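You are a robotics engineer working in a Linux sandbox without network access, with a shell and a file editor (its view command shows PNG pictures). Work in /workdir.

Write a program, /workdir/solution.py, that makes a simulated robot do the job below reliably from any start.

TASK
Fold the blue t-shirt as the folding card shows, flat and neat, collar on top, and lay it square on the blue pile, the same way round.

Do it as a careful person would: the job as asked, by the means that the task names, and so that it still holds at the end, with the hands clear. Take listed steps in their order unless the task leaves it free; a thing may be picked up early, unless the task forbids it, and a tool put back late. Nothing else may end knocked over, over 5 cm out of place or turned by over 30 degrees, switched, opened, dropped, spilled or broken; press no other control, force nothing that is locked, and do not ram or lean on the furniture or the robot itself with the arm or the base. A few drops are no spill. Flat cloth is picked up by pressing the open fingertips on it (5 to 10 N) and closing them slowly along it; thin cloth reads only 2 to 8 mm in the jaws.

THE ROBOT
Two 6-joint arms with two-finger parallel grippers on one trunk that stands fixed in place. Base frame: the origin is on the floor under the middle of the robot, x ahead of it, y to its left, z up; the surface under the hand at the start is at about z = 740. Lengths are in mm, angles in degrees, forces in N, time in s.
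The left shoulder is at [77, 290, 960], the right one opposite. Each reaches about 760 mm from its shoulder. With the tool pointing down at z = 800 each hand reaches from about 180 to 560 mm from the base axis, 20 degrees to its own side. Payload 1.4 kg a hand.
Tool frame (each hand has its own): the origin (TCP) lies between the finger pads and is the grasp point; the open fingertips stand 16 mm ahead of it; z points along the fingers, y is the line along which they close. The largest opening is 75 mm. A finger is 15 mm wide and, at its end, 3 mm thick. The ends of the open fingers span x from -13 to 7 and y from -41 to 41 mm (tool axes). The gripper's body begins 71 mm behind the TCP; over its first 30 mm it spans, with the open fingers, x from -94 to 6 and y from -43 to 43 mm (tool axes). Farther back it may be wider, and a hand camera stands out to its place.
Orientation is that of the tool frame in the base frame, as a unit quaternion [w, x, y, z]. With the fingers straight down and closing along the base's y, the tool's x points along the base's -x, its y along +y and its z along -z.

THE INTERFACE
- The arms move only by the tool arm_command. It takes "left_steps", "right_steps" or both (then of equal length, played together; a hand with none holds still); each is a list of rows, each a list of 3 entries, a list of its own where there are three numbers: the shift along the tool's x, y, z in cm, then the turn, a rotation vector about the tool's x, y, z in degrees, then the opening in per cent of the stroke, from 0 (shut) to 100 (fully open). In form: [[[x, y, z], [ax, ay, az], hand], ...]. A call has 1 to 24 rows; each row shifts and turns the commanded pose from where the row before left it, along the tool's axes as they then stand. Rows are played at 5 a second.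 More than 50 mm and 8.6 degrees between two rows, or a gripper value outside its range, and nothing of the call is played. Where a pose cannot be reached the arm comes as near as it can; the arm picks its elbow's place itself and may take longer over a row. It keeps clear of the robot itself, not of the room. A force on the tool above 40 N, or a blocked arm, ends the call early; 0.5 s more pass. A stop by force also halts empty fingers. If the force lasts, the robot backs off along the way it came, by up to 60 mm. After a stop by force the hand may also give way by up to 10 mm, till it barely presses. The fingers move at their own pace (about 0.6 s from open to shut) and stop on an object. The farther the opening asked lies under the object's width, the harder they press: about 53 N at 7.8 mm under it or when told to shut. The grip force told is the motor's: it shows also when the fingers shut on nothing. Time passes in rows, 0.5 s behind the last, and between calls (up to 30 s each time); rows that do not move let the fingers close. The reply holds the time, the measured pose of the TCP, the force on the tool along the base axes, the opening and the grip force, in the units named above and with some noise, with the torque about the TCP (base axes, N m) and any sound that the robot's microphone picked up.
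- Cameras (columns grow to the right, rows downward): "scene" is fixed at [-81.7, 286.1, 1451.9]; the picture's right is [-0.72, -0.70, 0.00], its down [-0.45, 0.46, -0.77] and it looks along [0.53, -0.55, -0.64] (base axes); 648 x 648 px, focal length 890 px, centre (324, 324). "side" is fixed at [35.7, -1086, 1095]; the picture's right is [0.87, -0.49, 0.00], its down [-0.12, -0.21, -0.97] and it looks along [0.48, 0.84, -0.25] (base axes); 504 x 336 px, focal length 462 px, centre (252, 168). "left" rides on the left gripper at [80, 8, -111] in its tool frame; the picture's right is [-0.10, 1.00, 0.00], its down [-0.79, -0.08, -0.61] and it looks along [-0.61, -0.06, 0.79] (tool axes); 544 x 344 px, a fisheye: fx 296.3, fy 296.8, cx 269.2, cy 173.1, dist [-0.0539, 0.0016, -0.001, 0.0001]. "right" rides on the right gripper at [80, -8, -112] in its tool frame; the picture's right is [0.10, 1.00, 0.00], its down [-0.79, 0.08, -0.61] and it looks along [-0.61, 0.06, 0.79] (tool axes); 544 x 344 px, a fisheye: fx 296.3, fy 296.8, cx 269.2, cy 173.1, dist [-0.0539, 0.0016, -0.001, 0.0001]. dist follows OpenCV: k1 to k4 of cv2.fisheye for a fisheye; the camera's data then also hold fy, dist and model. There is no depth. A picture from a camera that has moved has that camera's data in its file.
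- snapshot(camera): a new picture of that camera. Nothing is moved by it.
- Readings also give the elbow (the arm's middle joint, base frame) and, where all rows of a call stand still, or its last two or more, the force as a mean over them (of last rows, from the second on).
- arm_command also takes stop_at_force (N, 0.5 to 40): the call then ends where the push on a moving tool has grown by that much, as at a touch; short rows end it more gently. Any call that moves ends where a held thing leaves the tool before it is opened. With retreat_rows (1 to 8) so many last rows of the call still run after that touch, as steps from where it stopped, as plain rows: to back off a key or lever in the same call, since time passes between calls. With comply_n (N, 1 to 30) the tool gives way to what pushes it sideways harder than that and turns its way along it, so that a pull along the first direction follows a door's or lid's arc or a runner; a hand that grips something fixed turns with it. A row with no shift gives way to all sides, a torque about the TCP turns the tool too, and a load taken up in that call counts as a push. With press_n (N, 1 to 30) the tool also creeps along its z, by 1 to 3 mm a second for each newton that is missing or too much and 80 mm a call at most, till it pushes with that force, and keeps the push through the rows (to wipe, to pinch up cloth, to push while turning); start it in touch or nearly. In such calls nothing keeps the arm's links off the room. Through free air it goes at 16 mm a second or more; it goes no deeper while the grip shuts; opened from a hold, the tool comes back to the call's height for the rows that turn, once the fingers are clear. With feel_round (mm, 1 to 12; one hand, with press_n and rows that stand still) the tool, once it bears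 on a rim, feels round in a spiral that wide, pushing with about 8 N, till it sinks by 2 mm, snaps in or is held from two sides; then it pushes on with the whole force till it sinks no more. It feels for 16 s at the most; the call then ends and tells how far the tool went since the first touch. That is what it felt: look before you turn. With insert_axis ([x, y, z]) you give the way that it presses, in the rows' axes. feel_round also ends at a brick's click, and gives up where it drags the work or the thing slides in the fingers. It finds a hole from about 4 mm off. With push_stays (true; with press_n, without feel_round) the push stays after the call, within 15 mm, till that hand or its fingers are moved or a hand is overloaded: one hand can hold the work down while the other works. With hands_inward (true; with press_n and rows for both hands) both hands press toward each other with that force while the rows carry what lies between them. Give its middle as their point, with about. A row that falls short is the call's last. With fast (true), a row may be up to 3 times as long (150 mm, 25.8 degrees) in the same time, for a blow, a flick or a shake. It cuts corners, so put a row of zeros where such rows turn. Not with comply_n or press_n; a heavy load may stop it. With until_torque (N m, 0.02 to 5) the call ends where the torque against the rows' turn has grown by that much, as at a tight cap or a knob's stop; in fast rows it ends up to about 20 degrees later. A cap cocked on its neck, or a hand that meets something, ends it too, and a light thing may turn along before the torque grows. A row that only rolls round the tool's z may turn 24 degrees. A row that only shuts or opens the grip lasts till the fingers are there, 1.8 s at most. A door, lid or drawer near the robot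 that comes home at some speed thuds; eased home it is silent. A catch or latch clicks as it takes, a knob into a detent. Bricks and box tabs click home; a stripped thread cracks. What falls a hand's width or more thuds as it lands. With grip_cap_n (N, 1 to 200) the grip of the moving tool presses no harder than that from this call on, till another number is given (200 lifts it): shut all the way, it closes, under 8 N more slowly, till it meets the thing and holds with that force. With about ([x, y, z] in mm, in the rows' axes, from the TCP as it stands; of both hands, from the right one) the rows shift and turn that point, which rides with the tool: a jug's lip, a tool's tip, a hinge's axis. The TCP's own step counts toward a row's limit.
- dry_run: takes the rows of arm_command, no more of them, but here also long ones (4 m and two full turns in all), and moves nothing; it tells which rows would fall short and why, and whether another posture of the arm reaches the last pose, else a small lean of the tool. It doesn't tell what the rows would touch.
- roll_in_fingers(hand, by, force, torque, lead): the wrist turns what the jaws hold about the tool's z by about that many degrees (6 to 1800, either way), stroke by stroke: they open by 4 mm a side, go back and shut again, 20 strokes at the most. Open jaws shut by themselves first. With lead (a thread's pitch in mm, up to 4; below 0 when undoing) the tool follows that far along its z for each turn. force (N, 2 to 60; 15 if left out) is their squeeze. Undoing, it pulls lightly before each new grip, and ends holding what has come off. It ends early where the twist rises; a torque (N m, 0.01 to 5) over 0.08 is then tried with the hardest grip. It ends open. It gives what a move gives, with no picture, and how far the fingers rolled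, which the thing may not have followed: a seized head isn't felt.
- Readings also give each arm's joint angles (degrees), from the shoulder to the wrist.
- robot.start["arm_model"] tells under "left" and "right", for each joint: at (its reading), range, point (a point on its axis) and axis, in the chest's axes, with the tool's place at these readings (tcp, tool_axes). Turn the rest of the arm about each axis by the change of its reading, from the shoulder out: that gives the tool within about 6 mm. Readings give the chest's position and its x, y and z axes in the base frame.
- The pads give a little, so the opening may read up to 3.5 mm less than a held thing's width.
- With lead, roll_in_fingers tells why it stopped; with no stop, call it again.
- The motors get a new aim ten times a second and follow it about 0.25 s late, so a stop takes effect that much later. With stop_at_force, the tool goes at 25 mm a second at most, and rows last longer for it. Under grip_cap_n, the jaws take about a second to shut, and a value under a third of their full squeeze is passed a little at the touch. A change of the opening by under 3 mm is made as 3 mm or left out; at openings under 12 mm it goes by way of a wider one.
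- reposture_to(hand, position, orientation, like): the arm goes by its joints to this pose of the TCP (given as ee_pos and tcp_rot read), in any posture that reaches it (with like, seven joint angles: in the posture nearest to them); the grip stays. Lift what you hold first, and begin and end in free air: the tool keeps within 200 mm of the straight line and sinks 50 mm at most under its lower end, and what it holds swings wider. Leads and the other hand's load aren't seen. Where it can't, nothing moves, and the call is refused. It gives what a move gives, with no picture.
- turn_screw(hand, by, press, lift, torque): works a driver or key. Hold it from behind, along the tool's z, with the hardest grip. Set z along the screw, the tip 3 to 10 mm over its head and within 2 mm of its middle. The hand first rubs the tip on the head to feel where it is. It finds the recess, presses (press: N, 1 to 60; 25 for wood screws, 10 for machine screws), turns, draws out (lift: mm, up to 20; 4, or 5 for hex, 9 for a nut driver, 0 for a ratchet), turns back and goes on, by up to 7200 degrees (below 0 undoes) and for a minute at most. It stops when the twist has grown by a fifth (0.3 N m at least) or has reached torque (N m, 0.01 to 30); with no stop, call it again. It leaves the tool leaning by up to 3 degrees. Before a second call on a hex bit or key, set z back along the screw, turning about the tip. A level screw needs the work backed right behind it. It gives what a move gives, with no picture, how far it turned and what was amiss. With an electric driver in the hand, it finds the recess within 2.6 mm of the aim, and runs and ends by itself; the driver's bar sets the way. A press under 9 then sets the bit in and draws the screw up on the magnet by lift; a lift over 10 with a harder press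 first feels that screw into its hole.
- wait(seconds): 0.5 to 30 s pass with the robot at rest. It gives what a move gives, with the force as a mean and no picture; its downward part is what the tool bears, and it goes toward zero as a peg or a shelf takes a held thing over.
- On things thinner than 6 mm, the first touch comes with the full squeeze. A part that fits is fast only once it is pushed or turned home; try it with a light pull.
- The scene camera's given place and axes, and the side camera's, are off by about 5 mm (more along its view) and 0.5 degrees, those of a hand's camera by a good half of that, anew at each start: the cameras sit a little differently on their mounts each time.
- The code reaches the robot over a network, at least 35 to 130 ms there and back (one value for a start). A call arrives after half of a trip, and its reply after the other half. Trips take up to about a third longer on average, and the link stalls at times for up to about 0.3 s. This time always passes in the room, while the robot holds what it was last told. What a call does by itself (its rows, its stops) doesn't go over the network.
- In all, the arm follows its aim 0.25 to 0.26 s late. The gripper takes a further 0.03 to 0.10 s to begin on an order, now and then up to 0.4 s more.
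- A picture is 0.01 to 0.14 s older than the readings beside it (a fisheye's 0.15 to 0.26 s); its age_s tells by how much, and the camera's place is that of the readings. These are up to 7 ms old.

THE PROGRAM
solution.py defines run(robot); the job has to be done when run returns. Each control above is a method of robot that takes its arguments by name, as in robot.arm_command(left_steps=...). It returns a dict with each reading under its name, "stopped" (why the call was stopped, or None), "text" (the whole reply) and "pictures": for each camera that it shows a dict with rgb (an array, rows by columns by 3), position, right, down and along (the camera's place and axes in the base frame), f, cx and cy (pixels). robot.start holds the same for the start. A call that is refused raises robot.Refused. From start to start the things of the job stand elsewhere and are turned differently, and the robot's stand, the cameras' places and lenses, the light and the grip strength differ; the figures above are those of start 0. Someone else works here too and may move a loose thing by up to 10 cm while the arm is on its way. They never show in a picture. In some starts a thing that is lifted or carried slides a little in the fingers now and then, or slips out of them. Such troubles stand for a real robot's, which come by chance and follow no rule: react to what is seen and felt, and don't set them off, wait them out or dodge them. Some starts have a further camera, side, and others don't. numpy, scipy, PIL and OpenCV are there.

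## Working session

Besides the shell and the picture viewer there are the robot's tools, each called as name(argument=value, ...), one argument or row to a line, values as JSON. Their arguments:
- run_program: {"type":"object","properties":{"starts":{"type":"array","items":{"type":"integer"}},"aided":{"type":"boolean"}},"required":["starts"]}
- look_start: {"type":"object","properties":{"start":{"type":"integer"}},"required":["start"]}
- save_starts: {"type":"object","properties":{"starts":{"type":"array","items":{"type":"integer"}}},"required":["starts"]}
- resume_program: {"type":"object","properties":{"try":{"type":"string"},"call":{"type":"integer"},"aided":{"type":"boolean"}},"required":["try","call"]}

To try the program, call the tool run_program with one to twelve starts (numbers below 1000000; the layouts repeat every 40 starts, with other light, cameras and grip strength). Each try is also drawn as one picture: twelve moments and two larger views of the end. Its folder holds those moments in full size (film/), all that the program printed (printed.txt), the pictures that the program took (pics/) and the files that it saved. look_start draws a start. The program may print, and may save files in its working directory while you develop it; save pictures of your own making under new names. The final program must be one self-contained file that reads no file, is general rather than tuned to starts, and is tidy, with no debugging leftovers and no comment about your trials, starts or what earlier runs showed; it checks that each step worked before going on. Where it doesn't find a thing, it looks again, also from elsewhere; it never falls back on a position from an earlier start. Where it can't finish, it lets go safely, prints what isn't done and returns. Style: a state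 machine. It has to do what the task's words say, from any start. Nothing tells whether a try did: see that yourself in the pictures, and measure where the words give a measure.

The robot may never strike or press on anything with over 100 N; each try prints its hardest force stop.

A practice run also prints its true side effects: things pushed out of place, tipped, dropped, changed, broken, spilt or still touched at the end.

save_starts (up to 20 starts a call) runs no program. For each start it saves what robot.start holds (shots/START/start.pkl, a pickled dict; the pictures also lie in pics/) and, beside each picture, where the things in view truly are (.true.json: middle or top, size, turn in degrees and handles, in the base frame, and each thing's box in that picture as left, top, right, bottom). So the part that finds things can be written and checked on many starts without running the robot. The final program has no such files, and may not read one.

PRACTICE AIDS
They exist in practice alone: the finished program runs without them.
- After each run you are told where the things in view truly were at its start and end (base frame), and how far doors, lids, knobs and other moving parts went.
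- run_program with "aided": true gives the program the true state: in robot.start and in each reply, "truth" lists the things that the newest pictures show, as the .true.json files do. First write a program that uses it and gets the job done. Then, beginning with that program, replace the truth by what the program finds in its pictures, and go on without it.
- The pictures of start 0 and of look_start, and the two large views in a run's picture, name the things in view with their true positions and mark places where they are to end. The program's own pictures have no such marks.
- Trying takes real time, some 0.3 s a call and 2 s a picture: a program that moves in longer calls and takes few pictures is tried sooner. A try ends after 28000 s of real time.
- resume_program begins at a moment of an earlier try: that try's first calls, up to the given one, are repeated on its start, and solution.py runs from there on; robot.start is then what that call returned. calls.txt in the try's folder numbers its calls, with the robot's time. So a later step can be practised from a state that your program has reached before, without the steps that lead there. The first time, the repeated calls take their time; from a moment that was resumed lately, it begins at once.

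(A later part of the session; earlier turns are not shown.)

```bash
cd /workdir; cat prog/c_eyes.py
```

```text
# --------------------------------------------------------------------------
# Seeing: outlines of blue cloth against the wooden top
# --------------------------------------------------------------------------

# Half of the spread shirt: u from the hem, v from its middle.
HALF_SHIRT = np.array([(0, 166.5), (265, 167), (251, 206), (254, 211), (341, 256), (348, 253), (378, 208),
                       (402, 167), (418, 125), (428, 96), (437, 70), (451, 54), (440, 32), (435, 0)], float)
SHIRT_LENGTH = 451.0
FOLDED_SIZE = np.array([218.0, 172.0, 183.0])    # length, width at the fold, width at the shoulders
PILE_HEIGHT = 63.0
PRINT_HEIGHT = 20.0                              # of a folded shirt's top over what it lies on
# Corners of a hull round one finger, in tool axes, y counted from its pad.
FINGER_HULL = np.array([(10, -2, 19), (10, 6, 19), (-16, -2, 19), (-16, 6, 19),
                        (0, -2, -45), (-95, -2, -45), (-15, 27, -45), (-50, 50, -40)], float)

MAP_STEP = 4.0
MAP_CELLS = np.stack(np.meshgrid(np.arange(100, 960, MAP_STEP), np.arange(-760, 760, MAP_STEP), indexing="ij"), -1)


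def shirt_outline(folded=(), left=(92, 92), right=(92, 92)):
    """The shirt with the named sides folded in, to these half widths at hem and shoulder."""
    halves = []
    for side, (hem, shoulder) in ((1, left), (-1, right)):
        half = np.vstack([(0, hem), (428, shoulder), HALF_SHIRT[-3:]]) if side in folded else HALF_SHIRT
        halves.append(half * [1, side])
    return np.vstack([halves[0], halves[1][-2::-1]])


def shirt_solid(frame, folded=(), left=(92, 92), right=(92, 92)):
    """Level sections through the shirt; a folded side is a round loop."""
    sections = [(frame.place(shirt_outline(folded, np.subtract(left, 3), np.subtract(right, 3))), TABLE + height)
                for height in (1, 5)]
    for side in folded:
        hem, shoulder = left if side > 0 else right
        for inset, height in ((0, 10), (4, 18)):
            flap = np.array([(2, 40), (2, hem - inset), (420, shoulder - inset), (420, 40)]) * [1, side]
            sections.append((frame.place(flap), TABLE + height))
    return sections


def folded_outline(size=FOLDED_SIZE, inset=0.0):
    """A folded shirt about its middle."""
    end, fold, shoulder = np.asarray(size) / 2 - inset
    half = np.array([(-end, fold - 20), (8 - end, fold - 4), (22 - end, fold), (end - 24, shoulder),
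                     (end - 16, shoulder - 3), (end, 51), (end - 9, 27), (end - 11, 0)])
    return np.vstack([half, half[-2::-1] * [1, -1]])


def bundle_solid(frame, size):
    return [(frame.place(folded_outline(size, inset)), frame.origin[2] + height)
            for inset, height in ((2, 4), (0, 13), (7, 25))]


def pile_solid(frame):
    return [(frame.place(folded_outline(FOLDED_SIZE, 1)), TABLE + height) for height in (7, PILE_HEIGHT - 6)]


class View:
    """A picture: where its camera stands, and which of its pixels are cloth or wood."""

    def __init__(self, camera, picture, pivot, pivot_axes, levers=np.zeros((6, 0)), fingers=()):
        self.camera, self.lens, self.pivot, self.pivot_axes = camera, picture, pivot, pivot_axes
        self.levers = np.c_[levers, np.eye(6)]
        self.origin = np.array(picture["position"], float)
        self.axes = np.array([picture["right"], picture["down"], picture["along"]], float)
        image = cv2.GaussianBlur(picture["rgb"].astype(np.float32), (0, 0), 0.8) + 4
        red, green, blue = cv2.split(image)
        hue = np.log(blue / red)
        self.cloth = ((hue > 0.2) & (blue > 22)).astype(np.uint8)
        self.wood = ((hue < -0.55) & (red > 1.08 * green)).astype(np.uint8)
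        self.white = ((hue > -0.45) & (red > 1.9 * np.median(np.r_[red[self.cloth > 0], 60]))).astype(np.uint8)
        self.shown = np.ones_like(self.cloth)
        for finger in fingers:
            hull = cv2.convexHull(np.round(self.pixels(pivot + finger @ pivot_axes.T)).astype(np.int32))
            for mask in (self.cloth, self.wood, self.white, self.shown):
                cv2.fillConvexPoly(mask, hull, 0)
        self.rim = self.directions(self.rim_pixels(blue - red))

    def rim_pixels(self, blueness):
        """Where cloth borders on wood, to a fraction of a pixel."""
        def level(mask):
            core = cv2.erode(mask, np.ones((3, 3))).astype(np.float32)
            return cv2.blur(blueness * core, (11, 11)) / (cv2.blur(core, (11, 11)) + 1e-6)

        border = (cv2.dilate(self.cloth, np.ones((7, 7))) & cv2.dilate(self.wood, np.ones((7, 7)))) > 0
        excess = blueness - (level(self.cloth) + level(self.wood)) / 2
        here, found = excess[:-1, :-1], []
        for there, step in ((excess[1:, :-1], (0, 1)), (excess[:-1, 1:], (1, 0))):
            row, column = np.nonzero((here * there < 0) & border[:-1, :-1] & (abs(here - there) > 3))
            found.append(np.c_[column, row] + np.outer(here[row, column] / (here - there)[row, column], step))
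        return np.vstack(found)

    def intrinsics(self):
        lens = self.lens
        return np.array([lens["f"], lens.get("fy", lens["f"])]), np.array([lens["cx"], lens["cy"]])

    def distortion(self, angle):
        return 1 + np.polyval(np.r_[self.lens["dist"][::-1], 0], angle ** 2)

    def directions(self, pixels):
        """Lines of sight through pixels, in the camera's axes."""
        focal, centre = self.intrinsics()
        flat = (pixels - centre) / focal
        if self.lens.get("model") != "fisheye":
            return unit(np.c_[flat, np.ones(len(flat))])
        angle = radius = norm(flat)
        for _ in range(6):
            angle = radius / self.distortion(angle)
        return np.c_[unit(flat) * np.sin(angle)[:, None], np.cos(angle)]

    def pixels(self, points):
        local = (points - self.origin) @ self.axes.T
        angle = np.minimum(np.arctan2(norm(local[..., :2]), local[..., 2]), 1.4)
        radius = angle * self.distortion(angle) if self.lens.get("model") == "fisheye" else np.tan(angle)
        focal, centre = self.intrinsics()
        return (centre + focal * unit(local[..., :2]) * radius[..., None]).astype(np.float32)

    def sample(self, mask, cells, level):
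        """A mask's values at the places x, y on a level; zero outside the picture."""
        pixels = self.pixels(np.dstack([cells, np.full(cells.shape[:2], level)]))
        return cv2.remap(mask, pixels[..., 0], pixels[..., 1], cv2.INTER_NEAREST) > 0

    def corrected(self, error):
        """Origin and axes after an error: joint offsets, if any, then a turn about the pivot and a shift."""
        error = self.levers[:, -len(error):] @ error
        spin = turn(self.pivot_axes @ error[:3])
        return self.pivot + spin @ (self.origin - self.pivot) + self.pivot_axes @ error[3:], self.axes @ spin.T

    def correct(self, error):
        self.origin, self.axes = self.corrected(error)

    def on_level(self, directions, level, error=np.zeros(6)):
        """Where lines of sight meet a level."""
        origin, axes = self.corrected(error)
        rays = directions @ axes
        return origin[:2] + rays[:, :2] * ((level - origin[2]) / np.minimum(rays[:, 2], -1e-3))[:, None]


class TopMap:
    """What the views show on a level, seen from above.  Wood in any one view is bare table."""

    def __init__(self, views, level=TABLE + 3):
        self.wood = np.any([view.sample(view.wood, MAP_CELLS, level) for view in views], 0)
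        self.cloth = np.any([view.sample(view.cloth, MAP_CELLS, level) for view in views], 0) & ~self.wood

    @staticmethod
    def covered(polygon, margin=0.0):
        """The cells under a polygon and within a margin of it."""
        mask = np.zeros(MAP_CELLS.shape[:2], np.uint8)
        cv2.fillPoly(mask, [np.round((polygon - MAP_CELLS[0, 0])[:, ::-1] / MAP_STEP).astype(np.int32)], 1)
        return cv2.distanceTransform(1 - mask, cv2.DIST_L2, 5) * MAP_STEP <= margin

    def search(self, outline, angles, allowed):
        """The frame in which an outline best covers cloth with wood around it, and how well (up to 1)."""
        evidence = self.cloth.astype(np.float32) - self.wood
        size = int((norm(outline).max() + 45) / MAP_STEP)
        cells = np.stack(np.meshgrid(*[np.arange(-size, size + 1) * MAP_STEP] * 2, indexing="ij"), -1)
        best = None, -np.inf
        for angle in angles:
            mask = np.zeros(cells.shape[:2], np.uint8)
            corners = Frame((0, 0), angle).place(outline)[:, ::-1] / MAP_STEP + size
            cv2.fillPoly(mask, [np.round(corners).astype(np.int32)], 1)
            ring = (cv2.distanceTransform(1 - mask, cv2.DIST_L2, 5) * MAP_STEP <= 40) & (mask == 0)
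            kernel = (mask / mask.sum() - ring / ring.sum()).astype(np.float32) / 2
            score = np.where(allowed, cv2.filter2D(evidence, -1, kernel, borderType=cv2.BORDER_CONSTANT), -1)
            cell = np.unravel_index(score.argmax(), score.shape)
            if score[cell] > best[1]:
                best = Frame(MAP_CELLS[cell], angle), score[cell]
        return best


def find_print(view, pile, height):
    """u, v and turn of the print on the pile's top shirt, at this height over it; None if there is none."""
    steps = np.arange(-120.0, 121.0, 1.5)
    cells = pile.place(np.stack(np.meshgrid(steps, steps), -1))
    cloth, white, shown = (view.sample(mask, cells, pile.origin[2] + height)
                           for mask in (view.cloth, view.white, view.shown))
    shirt = cv2.morphologyEx(np.uint8(cloth & ~white), cv2.MORPH_CLOSE, np.ones((15, 15)))
    printed = white & (cv2.erode(shirt | ~shown, np.ones((7, 7))) > 0)
    if printed.sum() < 250:
        return None
    patch = cv2.connectedComponents(cv2.dilate(np.uint8(printed), np.ones((11, 11))))[1]
    points = cells[printed & (patch == np.bincount(patch[printed]).argmax())]

    def line_contrast(angle):
        counts = np.bincount((pile.moved(0, 0, angle).local(points)[:, 0] / 3 + 60).astype(int))
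        return np.sum(np.diff(counts) ** 2) + np.sum(counts ** 2)

    frame = pile.moved(0, 0, max(range(-25, 26), key=line_contrast))
    middle = frame(*np.percentile(frame.local(points), (1, 99), 0).mean(0))
    return np.r_[pile.local(middle), frame.angle - pile.angle]


STEADY_VIEW = {"hand": (0.7, 0.7, 0.7, 2.5, 2.5, 2), "fixed": (0.15, 0.15, 0.15, 1.5, 1.5, 1.5)}
UNKNOWN_VIEW = {"hand": (0.7, 0.5, 0.5, 1.4, 1.6, 3.2, 0.3, 0.3, 0.3, 2.5, 2.5, 2.5), "fixed": (0.4, 0.4, 0.4, 4, 4, 4)}
USUAL_HAND_ERROR = (0, 0.4, 0, 0.25, 0, 0, 0, -0.65, 0, 2.8, 0, -6)    # from the sag of arm and camera


def fit_solid(views, model, spread, view_spread=STEADY_VIEW, gates=(32, 18, 10), trust=1.3):
    """Fit a solid to the rims in the views.

    model(x) gives the solid's sections as (polygon, level); x starts at zero and is expected within
    spread.  Each camera may be off by view_spread; trust (per mm) weighs a view's misses against that.
    Gives x and the cameras' errors.
    """
    cameras = sorted({view.camera for view in views})
    spreads = [spread] + [view_spread["hand" if name in HANDS else "fixed"] for name in cameras]
    scale = np.concatenate(spreads)

    def errors(x):
        return dict(zip(cameras, np.split(x, np.cumsum(list(map(len, spreads))))[1:]))

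    def misses(x, rims):
        sections, error = model(x[:len(spread)]), errors(x)
        return [np.min([signed_distance(polygon, view.on_level(rim, level, error[view.camera]))
                        for polygon, level in sections], 0) for view, rim in zip(views, rims)]

    x = np.zeros(len(scale))
    near = [view.rim[abs(miss) < 2 * gates[0]] for view, miss in zip(views, misses(x, [v.rim for v in views]))]
    near = [rim[::len(rim) // 160 + 1] for rim in near]
    for gate in gates:
        rims = [rim[abs(miss) < gate] for rim, miss in zip(near, misses(x, near))]

        def residuals(x):
            return np.concatenate([3 * trust * soften(miss / 3) / np.sqrt(max(len(miss), 60))
                                   for miss in misses(x, rims)] + [x / scale])

        x = least_squares(residuals, x, x_scale=scale, max_nfev=12).x
    return x[:len(spread)], errors(x)


def soften(residual):
    """Residuals whose squares grow only linearly far out, so that stray points count less."""
    return residual / (1 + residual ** 2) ** 0.25


class Eyes:
    """Takes pictures and keeps what is known of the cameras' errors."""

    def __init__(self, robot, arms):
        self.robot, self.arms = robot, arms
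        self.error = {**{hand: np.array(USUAL_HAND_ERROR, float) for hand in HANDS}, "scene": np.zeros(6)}

    def view(self, camera):
        picture = self.robot.snapshot(camera=camera)["pictures"][camera]
        if camera in HANDS:
            finger = FINGER_HULL + (0, self.arms.gap(camera) / 2, 0)
            view = View(camera, picture, *self.arms.read(camera), self.arms.levers(camera),
                        (finger, finger * [1, -1, 1]))
        else:
            view = View(camera, picture, np.array(picture["position"], float), np.eye(3))
        view.correct(self.error[camera])
        return view

    def learn(self, views, errors):
        """Keep the errors found; the arms allow for their joints' offsets from now on."""
        for view in views:
            view.correct(errors[view.camera])
        for camera, error in errors.items():
            self.error[camera] = self.error[camera] + error
            if camera in HANDS:
                self.arms.offsets[camera] = self.error[camera][:6]

    def side_views(self, middle):
        """Pictures from both hands, turned to look at a place from its left and its right."""
        x, y = np.clip(middle[0] - 40, 340, 420), np.clip(middle[1], -120, 120)
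        self.arms.travel({hand: Way(np.array([x, y + 260 * SIDE[hand], TABLE + 170]), (-90 * SIDE[hand], 22, 0), OPEN)
                          for hand in HANDS})
        self.arms.move({hand: [self.arms.way[hand]] * 2 for hand in HANDS})
        return [self.view(hand) for hand in HANDS]

    def overview(self, near_edge, middle, height=200.0):
        """Pictures from both hands, held over the near edge of something, and of the scene."""
        x, y = np.clip(near_edge + 20, 240, 470), np.clip(middle, -120, 120)
        self.arms.travel({hand: Way(np.array([x, y + 135 * SIDE[hand], TABLE + height]), (0, 0, 0), OPEN)
                          for hand in HANDS})
        return [self.view(camera) for camera in self.error]
```

```bash
cd /workdir; cat prog/d_job.py
```

```text
# --------------------------------------------------------------------------
# Handling cloth
# --------------------------------------------------------------------------

# A pinch near an edge of the cloth: the inner finger lands depth inside the edge.
# borders are the lines along which the cloth is expected to end there, for a last look.
Grip = namedtuple("Grip", "edge inward depth opening angles borders", defaults=((),))
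# How a cloth is pinched: its height loose and pressed, the push, how far the hand
# follows the outer finger (1 leaves the inner one still), and the least good opening.
Stuff = namedtuple("Stuff", "loose pressed force follow thinnest")
ONE_LAYER = Stuff(3, -1, 8.5, 1.0, EMPTY)
TWO_LAYERS = Stuff(10, -1, 10.0, 0.5, 2.4)
ALL_LAYERS = Stuff(25, 1, 10.0, 0.5, 3.0)
TOUCH = 2.0        # the push with which a hand first settles on the cloth
HEEL = 10.0        # a tilted finger touches this far behind the middle of its end
NEAREST = 236.0    # nearer to the trunk than this x, a hand can't pinch a hem
# The arch in which cloth is laid over: its height against a half circle's, how much lower its second half is, rows.
Arch = namedtuple("Arch", "rise flatten rows")


def off_trunk(tip, room=NEAREST - 30):
    return np.r_[max(tip[0], room), tip[1:]]


class Hands:
    """Pinching, laying over and pushing cloth on the table."""

    def __init__(self, arms, eyes):
        self.arms, self.eyes = arms, eyes

    def approach(self, goals, weights=(1, 1, 1)):
        """Bring hands to their goals and a hand without one out of the way."""
        goals = {hand: goals.get(hand) or self.arms.parked(hand) for hand in HANDS}
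        for _ in range(3):
            if self.arms.travel(goals, weights):
                return
            self.let_go()
        raise GiveUp("a hand was stopped on its way")

    def let_go(self, hands=HANDS, gap=36.0):
        """Open where the hands are and rise clear."""
        ways = {hand: self.arms.way[hand]._replace(force=NO_FORCE, gap=max(gap, self.arms.way[hand].gap)) for hand in hands}
        self.arms.move({hand: [way, way, way._replace(tip=way.tip + 70 * UP)] for hand, way in ways.items()})

    def edge_shift(self, hand, grip, level):
        """How far off its expected place the hand sees the cloth; None if its edge isn't there."""
        view, depths = self.eyes.view(hand), np.arange(-40.0, 41.0)
        normals, shifts = [], []
        for start, end in grip.borders:
            normal = toward(heading(end - start) + 90)
            normal *= np.sign(normal[:2] @ ((grip.edge + grip.depth * grip.inward)[:2] - start))
            lines = mix(start, end, shares(24)[:, None])[:, None] + np.outer(depths, normal[:2])
            cloth, shown = (view.sample(mask, lines, level) for mask in (view.cloth, view.shown))
            edges = np.cumsum(shown * 1 - cloth * 2, 1).argmax(1)
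            found = [depths[at] + 0.5 for at, blue, seen in zip(edges, cloth, shown)
                     if 6 <= at < len(depths) - 7 and seen[at - 5:at + 7].all()
                     and blue[at + 1:].sum() > 0.8 * seen[at + 1:].sum()]
            if len(found) >= 6:
                normals.append(normal)
                shifts.append(np.median(found))
            elif not shifts:
                return None
        return np.linalg.pinv(normals) @ shifts

    def press(self, ways, force, weights):
        """Bear down on the cloth until each hand reads that force.  Gives the pushes that do it, or None."""
        def bear(pushes, steps, rest):
            goals = {hand: way._replace(force=-pushes[hand] * UP) for hand, way in ways.items()}
            return self.arms.move({hand: [between(self.arms.way[hand], goal, share) for share in shares(steps)]
                                   + [goal] * rest for hand, goal in goals.items()}, weights)

        descent = max(norm(way.tip - self.arms.way[hand].tip) for hand, way in ways.items())
        if not bear({hand: TOUCH for hand in ways}, int(descent / 5) + 1, 0):
            return None
        pushes = {hand: min(force - self.arms.force(hand)[2], force / 2) + TOUCH / 2 for hand in ways}
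        for _ in range(4):
            if not bear(pushes, 2, 2):
                return None
            missing = {hand: force - self.arms.force(hand)[2] for hand in ways}
            pushes = {hand: pushes[hand] + missing[hand] for hand in ways}
            if max(map(abs, missing.values())) < 2.5:
                break
        return pushes

    def pinch(self, grips, stuff, harder=0.0, weights=(4, 3, 8)):
        """Press the open fingertips on the cloth and close them along it.

        Gives how far each edge lay off its expected place, or None (with the hands clear) without a good hold.
        """
        arms, angles, closing = self.arms, {}, {}
        off = {hand: np.zeros(3) for hand in grips}
        for hand, grip in grips.items():
            lowest = grip.edge + grip.inward * grip.depth / 2 - 8 * UP
            angles[hand] = arms.reachable(hand, lowest, grip.angles, weights)[0]
            closing[hand] = toward(angles[hand][0] + 90) * np.sign(toward(angles[hand][0] + 90) @ grip.inward)

        def way(hand, height, shut=0.0, push=0.0):
            grip = grips[hand]
            depth = grip.depth - 1 - grip.opening / 2 * (1 - shut * stuff.follow)
            height += HEEL * abs(np.sin(np.radians(angles[hand][1])))
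            return Way(grip.edge + off[hand] + depth * closing[hand] + height * UP, angles[hand],
                       grip.opening * (1 - shut), -push * UP)

        def hover(hand, height):
            """As wide open as the trunk allows, for a free view."""
            above = way(hand, height)
            room = 2 * (above.tip[0] - NEAREST + 28) / max(abs(closing[hand][0]), 0.1)
            return above._replace(gap=np.clip(room, above.gap, OPEN))

        self.approach({hand: hover(hand, 80) for hand in grips}, weights)
        arms.move({hand: [hover(hand, stuff.loose + 20)] * 2 for hand in grips}, weights)
        arms.settle(grips, (1, 1, 0))
        for hand, grip in grips.items():
            if len(grip.borders):
                off[hand] = self.edge_shift(hand, grip, grip.edge[2] + min(stuff.loose / 2 + 1, 6))
            if off[hand] is None:
                self.let_go(grips)
                return None
        arms.move({hand: [way(hand, stuff.loose + height) for height in (20, 17, 14)] for hand in grips}, weights)
        pushes = self.press({hand: way(hand, stuff.pressed) for hand in grips}, stuff.force + harder, weights)
        if pushes and arms.move({hand: [way(hand, stuff.pressed, shut, pushes[hand]) for shut in np.r_[0, shares(6), 1]]
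                                 for hand in grips}, weights):
            if all(arms.gap(hand) > max(EMPTY, stuff.thinnest - harder) for hand in grips):
                return off
        self.let_go(grips)
        return None

    def lay_over(self, goals, arch, release, weights=(1, 1, 1), bow=np.zeros(3)):
        """Carry what is pinched in an arch to the goals and let it slide off the fingers there."""
        arms, paths, leaving = self.arms, {}, {}
        for hand, goal in goals.items():
            start = arms.way[hand]
            arms.trim[hand] = np.zeros(3)
            span = (goal.tip - start.tip) * [1, 1, 0]
            paths[hand] = []
            for share in shares(arch.rows):
                height = arch.rise * norm(span) / 2 * np.sin(np.pi * share)
                height *= 1 - arch.flatten * max(0, 2 * ease(share) - 1) ** 0.7
                tip = mix(start.tip, goal.tip, ease(share)) + height * UP + bow * np.sin(np.pi * ease(share))
                paths[hand].append(Way(tip, mix(start.angles, goal.angles, share), 0))
            leaving[hand] = [(goal.tip + onward * unit(span) + up * UP, gap) for onward, up, gap in release]
        starts = {hand: arms.way[hand]._replace(force=NO_FORCE) for hand in goals}
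        if not self.carry(paths, weights):
            self.put_back(starts)
            return False
        self.release(leaving, weights)
        return True

    def carry(self, paths, weights):
        """Follow paths with cloth in the hands.  False if that was cut short or the cloth was lost."""
        return self.arms.move(paths, weights) and all(self.arms.gap(hand) > EMPTY for hand in paths)

    def release(self, leaving, weights):
        """Open the hands on their way through the places given (hand: list of fingertips and opening)."""
        paths = {hand: [Way(off_trunk(tip), self.arms.way[hand].angles, gap) for tip, gap in steps]
                 for hand, steps in leaving.items()}
        if not self.arms.move(paths, weights):
            self.let_go(leaving)

    def put_back(self, starts):
        """After a slip: lay what is still held back where it was taken, and let go."""
        if any(self.arms.gap(hand) > EMPTY for hand in starts):
            paths = {}
            for hand, start in starts.items():
                here = self.arms.way[hand]
                paths[hand] = [Way(mix(here.tip, start.tip + 8 * UP, share) + 40 * np.sin(np.pi * share) * UP,
                                   mix(here.angles, start.angles, share), 0) for share in shares(12)]
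            self.arms.move(paths)
        self.let_go(starts)

    def push(self, start, goal, spots, stuff, force, gap, count, tilt=0.0):
        """Press open hands on the cloth and slide it from one frame to another.

        spots holds each hand's u, v and yaw in the moving frame.
        """
        weights = (3, 2, 4)

        def way(hand, frame, height, push=0.0, drag=0.0):
            u, v, yaw = spots[hand]
            onward = unit(goal(u, v) - start(u, v)) * min(1, norm(goal(u, v) - start(u, v)) / 40)
            return Way(frame(u, v, height), (frame.angle + yaw, tilt, 0), gap, drag * onward - push * UP)

        self.approach({hand: way(hand, start, stuff.loose + 70) for hand in spots}, weights)
        frames = [start.towards(goal, (share + ease(share)) / 2) for share in shares(count)] + [goal]
        self.arms.move({hand: [way(hand, start, stuff.loose + 5)] for hand in spots}, weights)
        pushes = self.press({hand: way(hand, start, stuff.pressed) for hand in spots}, force, weights)
        if pushes:
            self.arms.move({hand: [way(hand, frame, stuff.pressed, pushes[hand], 0.6 * force) for frame in frames]
                            for hand in spots}, weights)
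        self.let_go(spots)


# --------------------------------------------------------------------------
# The job
# --------------------------------------------------------------------------

CUFF = (335.0, 252.5)                # where a sleeve is taken, as u, v
SLEEVE_ARCH, SLEEVE_BOW = Arch(0.68, 0.4, 12), 26.0
CREASE = {1: ((0.0, 73.0), (400.0, 89.0)), -1: ((0.0, 74.0), (400.0, 91.0))}  # the line over which it is laid
HEM_OPENING, HEM_HEIGHT = 36, 33
HEM_DEPTH, HEM_END = 41.0, 414.0     # the hem is taken so far in, and laid at this u
FLAP_RELEASE = ((4, 0, 10), (10, 0, 22), (16, 0, 32), (24, 6, 32), (30, 25, 32), (30, 70, 32))
HEM_RELEASE = ((3, 0, 10), (9, 2, 20), (16, 5, 28), (24, 12, 28), (22, 35, 28), (0, 70, 28))
TURN_FORCE = 8.0
PRINT_PLACE, PRINT_TO_NECK, SQUARE = -21.0, 115.0, 9.0
SQ = dict(gain=1.1, slack=6, at=45, force=8, yaw=90)
LAY = dict(arc=0.4, dip=38, du=14, dv=10)
FOLD_INSET, FOLD_DEPTH, FOLD_OPENING = 24, 34, 58
FAR_END, NEAR_END = 122, -87
TILT_AT_PINCH, TILT_HANGING, TILT_AT_END = (34, 28), (50, 28), (40, 28)    # left hand, right hand
CARRY_WEIGHTS = (1.5, 1, 1)
FOLD_RELEASE = ((0, 0, 0, 12), (0, 0, 0, 24), (2, 6, 3, 36), (4, 24, 20, 36), (4, 40, 80, 36))


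class Hold:
    """Both hands' hold on the fold.  They keep their places on the shirt, and keep it taut."""

    def __init__(self, arms, collar):
        self.starts = {hand: arms.way[hand]._replace(force=NO_FORCE) for hand in HANDS}
        left, right = (way.tip for way in self.starts.values())
        self.middle, self.apart = (left + right) / 2, norm(left - right) / 2 + 4
        tips = np.array([arms.felt(hand).tip for hand in HANDS])
        shirt = Frame(tips.mean(0), heading(collar - tips.mean(0)))
        # How much nearer to the collar the left hand is than the middle; half of what is read is error.
        self.ahead = 0.45 * shirt.local(tips)[0, 0]
        self.angle = wrap(shirt.angle + 180)
        self.pose = None                        # the last of the poses that the hands went through
        arms.trim = {hand: np.zeros(3) for hand in HANDS}

    def paths(self, poses):
        """The hands' paths for poses: the middle between them, its heading, the way to the collar, their tilts."""
        return {hand: [Way(place + side * (self.apart * toward(angle + 90) + self.ahead * unit(onward)),
                           (angle - 90 * side, tilts[HANDS.index(hand)], 0), 0) for place, angle, onward, tilts in poses]
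                for hand, side in SIDE.items()}


class Job:
    """The states of the job.  Each is a method that returns the next one, or None at the end."""

    def __init__(self, robot):
        self.arms = Arms(robot)
        self.eyes = Eyes(robot, self.arms)
        self.hands = Hands(self.arms, self.eyes)
        self.tries = Counter()
        self.left_to_do = ["fold the sides in", "fold the hem up", "lay the shirt on the pile"]
        self.shirt = self.bundle = self.pile = self.top = None
        self.folded, self.widths = (), {}
        self.size = FOLDED_SIZE
        self.free = self.table_edge = self.stray = self.stage = self.marks = self.hold = None

    def attempt(self, what, limit):
        """Count an attempt; gives the number of earlier ones."""
        self.tries[what] += 1
        if self.tries[what] > limit:
            raise GiveUp("could not " + what)
        return self.tries[what] - 1

    def done(self, step):
        if step in self.left_to_do:
            self.left_to_do.remove(step)

    # ---- Finding things

    def survey(self):
        """Find the spread shirt, the pile and the free table, and learn the cameras' errors."""
        attempt = self.attempt("find the shirt and the pile", 5)
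        near_edge, middle = ((240, 0), (330, 0), (240, -120), (240, 120), (420, 0))[attempt]
        views = self.eyes.overview(near_edge, middle, 230)
        everywhere = np.ones(MAP_CELLS.shape[:2], bool)
        shirt, score = TopMap(views).search(shirt_outline(), range(-44, 45, 4), everywhere)
        if score < 0.55:
            return self.survey
        shirt = self.calibrate(views, shirt, (45, 28, 14, 7))
        self.shirt = shirt = self.calibrate(views + self.eyes.side_views(shirt(220, 0)), shirt, (24, 12, 6))
        under_shirt = TopMap.covered(shirt.place(shirt_outline()), 12)
        aside = ~TopMap.covered(shirt.place(shirt_outline()), 90)
        raised = TopMap(views, TABLE + PILE_HEIGHT / 2)
        raised.cloth &= ~under_shirt
        pile, score = raised.search(folded_outline(), range(-40, 41, 5), aside & (MAP_CELLS[..., 0] < 620))
        if score < 0.45:
< truncated lines 281-380 >
... goal = next(filter(fits, sorted(goals, key=cost)), shirt)
        if cost(goal) > cost(shirt) - 8:
            return self.fold_side
        spots = {hand: (30 + max([0] + [NEAREST + 8 - frame(30, 130 * side)[0] for frame in (shirt, goal)]),
                        130 * side, -60 * side) for hand, side in SIDE.items()}
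        self.hands.push(shirt, goal, spots, ONE_LAYER, 4.5, 60, 10)
        self.shirt = goal
        return self.inspect_shirt

    def fold_side(self):
        """Take a sleeve by its cuff and lay it over; the side of the shirt follows it."""
        side = 1 if -1 in self.folded else -1
        hand, shirt = HAND_ON[side], self.shirt
        retries = self.attempt("fold the %s sleeve in" % hand, 4)
        grip = Grip(shirt(CUFF[0], side * CUFF[1]), -side * shirt.v, 22 + 3 * retries, 34,
                    (shirt.angle + 15 * side, 0, 0), [shirt.place(HALF_SHIRT[at:at + 2] * [1, side]) for at in (3, 5)])
        off = self.hands.pinch({hand: grip}, ONE_LAYER, retries / 2, (2, 1, 8))
        if off:
            tip = self.across_crease(self.arms.way[hand].tip - off[hand], side) + off[hand]
            goal = Way(np.r_[tip[:2], TABLE + 10], (shirt.angle - 15 * side, 0, 0), 0)
            self.hands.lay_over({hand: goal}, SLEEVE_ARCH, FLAP_RELEASE, bow=-SLEEVE_BOW * shirt.u)
        return self.inspect_shirt

    def across_crease(self, point, side):
        start, end = (self.shirt(u, side * v) for u, v in CREASE[side])
        across = np.cross(UP, unit(end - start))
        return point - 2 * across * dot(point - start, across)

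    def tuck_in(self):
        """Lay a corner that stayed out over onto the strip."""
        retries = self.attempt("tuck in what sticks out", 4)
        (u, v), shirt = self.stray, self.shirt
        side = int(np.sign(v))
        hand = HAND_ON[side]
        grip = Grip(shirt(np.clip(u, 14, 400), v), -side * shirt.v, 30, 36, (shirt.angle, 0, 0))
        held = self.hands.pinch({hand: grip}, ONE_LAYER._replace(loose=8, follow=0.5), retries / 2, (2, 1, 8))
        if held:
            goal = Way(self.across_crease(self.arms.way[hand].tip, side) + 10 * UP, grip.angles, 0)
            self.hands.lay_over({hand: goal}, Arch(0.8, 0.0, 9), FLAP_RELEASE)
        return self.inspect_shirt

    def hem_room(self):
        """How much nearer to the trunk the hem could lie and still be pinched."""
        return min(self.shirt(HEM_DEPTH - HEM_OPENING / 2, v)[0] for v in (-70, 70)) - NEAREST

    def make_room(self):
        """Slide the strip away from the trunk, by its far end."""
        self.attempt("make room at the hem", 3)
        goal = self.shirt.moved(18 - self.hem_room(), 0)
        self.hands.push(self.shirt, goal, {hand: (300, 62 * SIDE[hand], -90 * SIDE[hand]) for hand in HANDS},
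                        TWO_LAYERS._replace(loose=25), 4.5, 60, 8, 30)
        self.shirt = goal
        return self.inspect_shirt

    def fold_hem(self):
        """Take the hem's corners with both hands and lay them at the collar."""
        retries = self.attempt("fold the hem up", 5)
        shirt, left, right = self.shirt, self.widths[1], self.widths[-1]
        middle, apart = (left - right) / 2, np.clip((left[0] + right[0]) / 2 - 24, 50, 80)
        tilt = 30 + 0.6 * max(66 - apart, 0)
        grips = {}
        for side in (1, -1):
            width = self.widths[side][0]
            borders = np.array([[(0, 20), (0, width - 8)], [(12, width), (70, width)]]) * [1, side]
            grips[HAND_ON[side]] = Grip(shirt(0, middle[0] + side * apart), shirt.u, HEM_DEPTH, HEM_OPENING,
                                        (shirt.angle - 90 * side, tilt, 0), shirt.place(borders))
        if not self.hands.pinch(grips, TWO_LAYERS, retries * 0.8):
            return self.inspect_shirt
        apart = norm(self.arms.way["left"].tip - self.arms.way["right"].tip) / 2
        pull = min(1.1 * (self.reach(shirt, HEM_END - HEM_DEPTH, apart) - 575), self.hem_room() + 8)
        if pull > 12:
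            ways = {hand: self.arms.way[hand]._replace(force=NO_FORCE) for hand in HANDS}
            self.arms.move({hand: [way._replace(tip=way.tip + 12 * UP - pull * share * shirt.u)
                                   for share in np.linspace(0, 1, 7)] for hand, way in ways.items()}, (2, 3, 1))
            shirt = self.shirt = shirt.moved(-pull, 0)
        goals = {HAND_ON[side]: Way(shirt(HEM_END - HEM_DEPTH, middle[1] + side * apart, HEM_HEIGHT),
                                    (shirt.angle - 90 * side, tilt, 15 * side), 0) for side in (1, -1)}
        if not self.hands.lay_over(goals, Arch(0.75, 0.0, 16), HEM_RELEASE, (2, 3, 1)):
            return self.inspect_shirt
        self.bundle = shirt.moved(SHIRT_LENGTH - FOLDED_SIZE[0] / 2, middle.mean())
        return self.inspect_bundle

    # ---- Turning the bundle round and laying it on the pile

    def inspect_bundle(self):
        """Measure the folded shirt, and see whether it lies ready to be taken by its fold."""
        attempt = self.attempt("turn the folded shirt round", 12)
        views = self.eyes.overview(self.bundle.origin[0] - 150, self.bundle.origin[1] + 30 * (attempt > 5), 190)
        top = TopMap(views, TABLE + 12)
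        top.cloth &= ~TopMap.covered(self.pile.place(folded_outline()), 20)
        guess, score = top.search(folded_outline(self.size), self.bundle.angle + np.arange(-40, 41, 4),
                                  norm(MAP_CELLS - self.bundle.origin[:2]) < 140)
        if score < 0.45:
            return self.inspect_bundle
        x = fit_solid(views, lambda x: bundle_solid(guess.moved(*x[:3]), self.size + x[3:]), (20, 20, 10, 20, 15, 15))[0]
        self.bundle, self.size = guess.moved(*x[:3]), self.size + x[3:]
        self.done("fold the hem up")
        self.stage = self.turning_place()
        if abs(wrap(self.bundle.angle - 180)) < 14 and norm(self.bundle.origin - self.stage) < 45:
            return self.find_pile
        return self.turn_bundle

    def turning_place(self):
        """A place between the arms with room to turn the folded shirt."""
        radius = norm(self.size[:2]) / 2
        places = MAP_CELLS[::2, ::2].reshape(-1, 2)
        places = places[norm(places - (400, -20)) < 200]
        room = np.minimum(signed_distance(self.pile.place(folded_outline()), places) - 30,
                          self.table_edge.local(places)[:, 0] - 10)
        cost = norm(places - (400, -20)) + 5 * np.maximum(radius - room, 0)
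        return np.r_[places[cost.argmin()], TABLE]

    def turn_bundle(self):
        """Slide the folded shirt to that place, or turn it there, under a flat-pressed open hand."""
        bundle = self.bundle
        hand = min(HANDS, key=lambda hand: norm(bundle.origin - SHOULDER[hand]))
        far = norm(bundle.origin - self.stage) > 60
        angle = 0 if far else np.clip(wrap(180 - bundle.angle) * 1.05, -100, 100)
        outward = heading(self.stage - SHOULDER[hand])
        self.bundle = Frame(self.stage, bundle.angle + angle)
        self.hands.push(bundle, self.bundle, {hand: (0, 0, outward - angle / 2 - bundle.angle)},
                        ALL_LAYERS._replace(loose=35, pressed=6), 5 if far else TURN_FORCE, OPEN,
                        max(10, int(abs(angle) / 6)))
        self.bundle = Frame(self.stage, bundle.angle + 0.85 * angle)
        return self.inspect_bundle

    def pile_views(self):
        """The pile as the fixed camera sees it, and from two places above it."""
        hand = HAND_ON[int(np.sign(self.pile.origin[1]))]
        views = [self.eyes.view("scene")]
        for v in (-55 * SIDE[hand], 55 * SIDE[hand]):
            tip = self.pile(-90, v, 185)
            tip[0] = max(tip[0], 240)
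            self.hands.approach({hand: Way(tip, (self.pile.angle / 2, 0, 0), OPEN)})
            views.append(self.eyes.view(hand))
        return views

    def find_pile(self):
        """Measure the pile from near by."""
        self.attempt("find the pile", 6)
        views = self.pile_views()
        top = TopMap(views, TABLE + PILE_HEIGHT / 2)
        top.cloth &= ~TopMap.covered(self.bundle.place(folded_outline(self.size)), 20)
        guess, score = top.search(folded_outline(), self.pile.angle + np.arange(-24, 25, 4),
                                  norm(MAP_CELLS - self.pile.origin[:2]) < 160)
        if score < 0.45:
            return self.find_pile
        expected, self.pile = self.pile, self.fit_pile(views, guess)
        self.marks = self.pile_marks(views)
        return self.find_pile if norm(self.pile.origin - expected.origin) > 45 else self.pick_up

    def pile_marks(self, views):
        """u, v of the print on the pile, for each camera that sees it."""
        found = {view.camera: find_print(view, self.pile, 0) for view in views}
        return {camera: place[:2] for camera, place in found.items() if place is not None}

    def pick_up(self):
        """Take the folded shirt by the corners of its fold and lift it till it hangs."""
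        retries = self.attempt("pick up the folded shirt", 5)
        bundle, fold, width = self.bundle, -self.size[0] / 2, self.size[1] / 2
        borders = np.array([[(fold, 15), (fold, width - 22)], [(fold + 25, width), (fold + 80, width)]])
        grips = {hand: Grip(bundle(fold, -side * (width - FOLD_INSET)), bundle.u, FOLD_DEPTH, FOLD_OPENING,
                            (wrap(bundle.angle + 180) - 90 * side, TILT_AT_PINCH[HANDS.index(hand)], 0),
                            bundle.place(borders * [1, -side])) for hand, side in SIDE.items()}
        if not self.hands.pinch(grips, ALL_LAYERS, retries * 0.5):
            return self.inspect_bundle
        hold = self.hold = Hold(self.arms, collar=bundle(-fold, 0))
        onward = toward(hold.angle + 180)
        poses = [(hold.middle + 90 * (1 - np.cos(share * np.pi / 2)) * onward + 310 * share * UP,
                  hold.angle, mix(onward, -UP, share), TILT_AT_PINCH) for share in shares(9)]
        return self.carry_to_pile if self.take_through(poses) else self.put_down

    def take_through(self, poses):
        self.hold.pose = poses[-1]
        return self.hands.carry(self.hold.paths(poses), CARRY_WEIGHTS)

    def put_down(self):
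        """A hand has lost the folded shirt: bring it back to where it was taken."""
        self.hands.put_back(self.hold.starts)
        return self.inspect_bundle

    def landing(self):
        """The frame in which the shirt is laid and the u where its collar comes down.

        If the arms don't reach the pile's far end, the shirt is laid a little nearer and squared up afterwards.
        """
        for nearer in (0, 0.5, 1):
            frame = self.pile.moved(-LAY["du"] * nearer, -LAY["dv"] * nearer * np.sign(self.pile.origin[1]))
            for far in range(FAR_END, -1, -4):
                paths = self.hold.paths([(frame(far, 0, self.size[0]), frame.angle, -UP, TILT_HANGING)])
                if all(self.arms.reachable(hand, way.tip, way.angles, CARRY_WEIGHTS)[1] < 11
                       for hand, (way,) in paths.items()):
                    break
            if far > 90:
                break
        return frame, far

    def carry_to_pile(self):
        """Bring the hanging shirt over the pile's far end, and see that the pile is still in its place."""
        self.attempt("reach the pile", 4)
        frame, far = self.landing()
        place, angle, _, tilts = self.hold.pose
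        above = frame(far, 0, self.size[0] + 22)
        poses = [(mix(place, above, ease(share)), mix(angle, frame.angle, ease(share)), -UP,
                  mix(tilts, TILT_HANGING, share)) for share in shares(16)]
        if not self.take_through(poses):
            return self.put_down
        marks = self.pile_marks([self.eyes.view(camera) for camera in self.marks])
        moves = [marks[camera] - mark for camera, mark in self.marks.items() if camera in marks]
        if len(moves) > 1 and min(norm(move) for move in moves) > 20 and norm(moves[0] - moves[1]) < 30:
            self.pile = self.pile.moved(*moves[0])
            return self.carry_to_pile
        return self.lay_on_pile

    def lay_on_pile(self):
        """Let the collar down on the pile's far end and draw the fold back to its near end: print up."""
        (frame, far), length = self.landing(), self.size[0]
        poses = [(frame(far, 0, length), frame.angle, -UP, TILT_HANGING)]
        for share in np.r_[0, shares(18)]:
            back = mix(share, np.sin(share * np.pi / 2), LAY["arc"])
            up = mix(1 - share, np.cos(share * np.pi / 2), LAY["arc"])
            poses.append((frame(mix(far, NEAR_END, back), 0, mix(20, length - LAY["dip"], up)), frame.angle,
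                          mix(-UP, frame.u, share), mix(TILT_HANGING, TILT_AT_END, share)))
        self.take_through(poses)
        self.hands.release({hand: [(self.arms.way[hand].tip - back * frame.u + out * side * frame.v + up * UP, gap)
                                   for back, out, up, gap in FOLD_RELEASE] for hand, side in SIDE.items()},
                           CARRY_WEIGHTS)
        return self.inspect_pile

    def inspect_pile(self):
        """See by its print whether the shirt lies square on the pile."""
        self.attempt("lay the shirt square on the pile", 6)
        self.hands.approach({})
        found = [find_print(view, self.pile, PRINT_HEIGHT) for view in self.pile_views()[1:]]
        found = [place for place in found if place is not None]
        if not found:
            return self.inspect_pile
        u, v, angle = np.mean(found, 0)
        self.top = self.pile.moved(u, v, angle)
        collar = self.pile.local(self.top(PRINT_TO_NECK, 0))[1]
        miss = max(abs(v), abs(collar), PRINT_PLACE - u)
        if miss > SQUARE and self.tries["square up"] < 3:
            return self.square_up
        if miss < 20:
            self.done("lay the shirt on the pile")
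        return None

    def square_up(self):
        """Slide the upper half of the shirt into line under a lightly pressed open hand."""
        self.attempt("square up", 3)
        top, pile = self.top, self.pile
        u, v = pile.local(top.origin)
        goal = top.towards(pile.moved(max(u + 3, PRINT_PLACE), 0), SQ["gain"])
        slack = unit(goal(SQ["at"], 0) - top(SQ["at"], 0)) * SQ["slack"]
        self.hands.push(top, Frame(goal.origin + slack, goal.angle, goal.origin[2]),
                        {HAND_ON[int(np.sign(pile.origin[1]))]: (SQ["at"], 0, SQ["yaw"] * -np.sign(pile.origin[1]))},
                        ALL_LAYERS._replace(loose=35, pressed=6), SQ["force"], OPEN, 8)
        return self.inspect_pile


def run(robot):
    job = Job(robot)
    state = job.survey
    try:
        while state:
            state = state()
    except (GiveUp, robot.Refused) as reason:
        print("Stopping:", reason)
        job.hands.let_go()
    job.arms.travel({hand: job.arms.parked(hand) for hand in HANDS})
    print("Not done: " + "; ".join(job.left_to_do) if job.left_to_do else "The shirt is folded and on the pile.")
```

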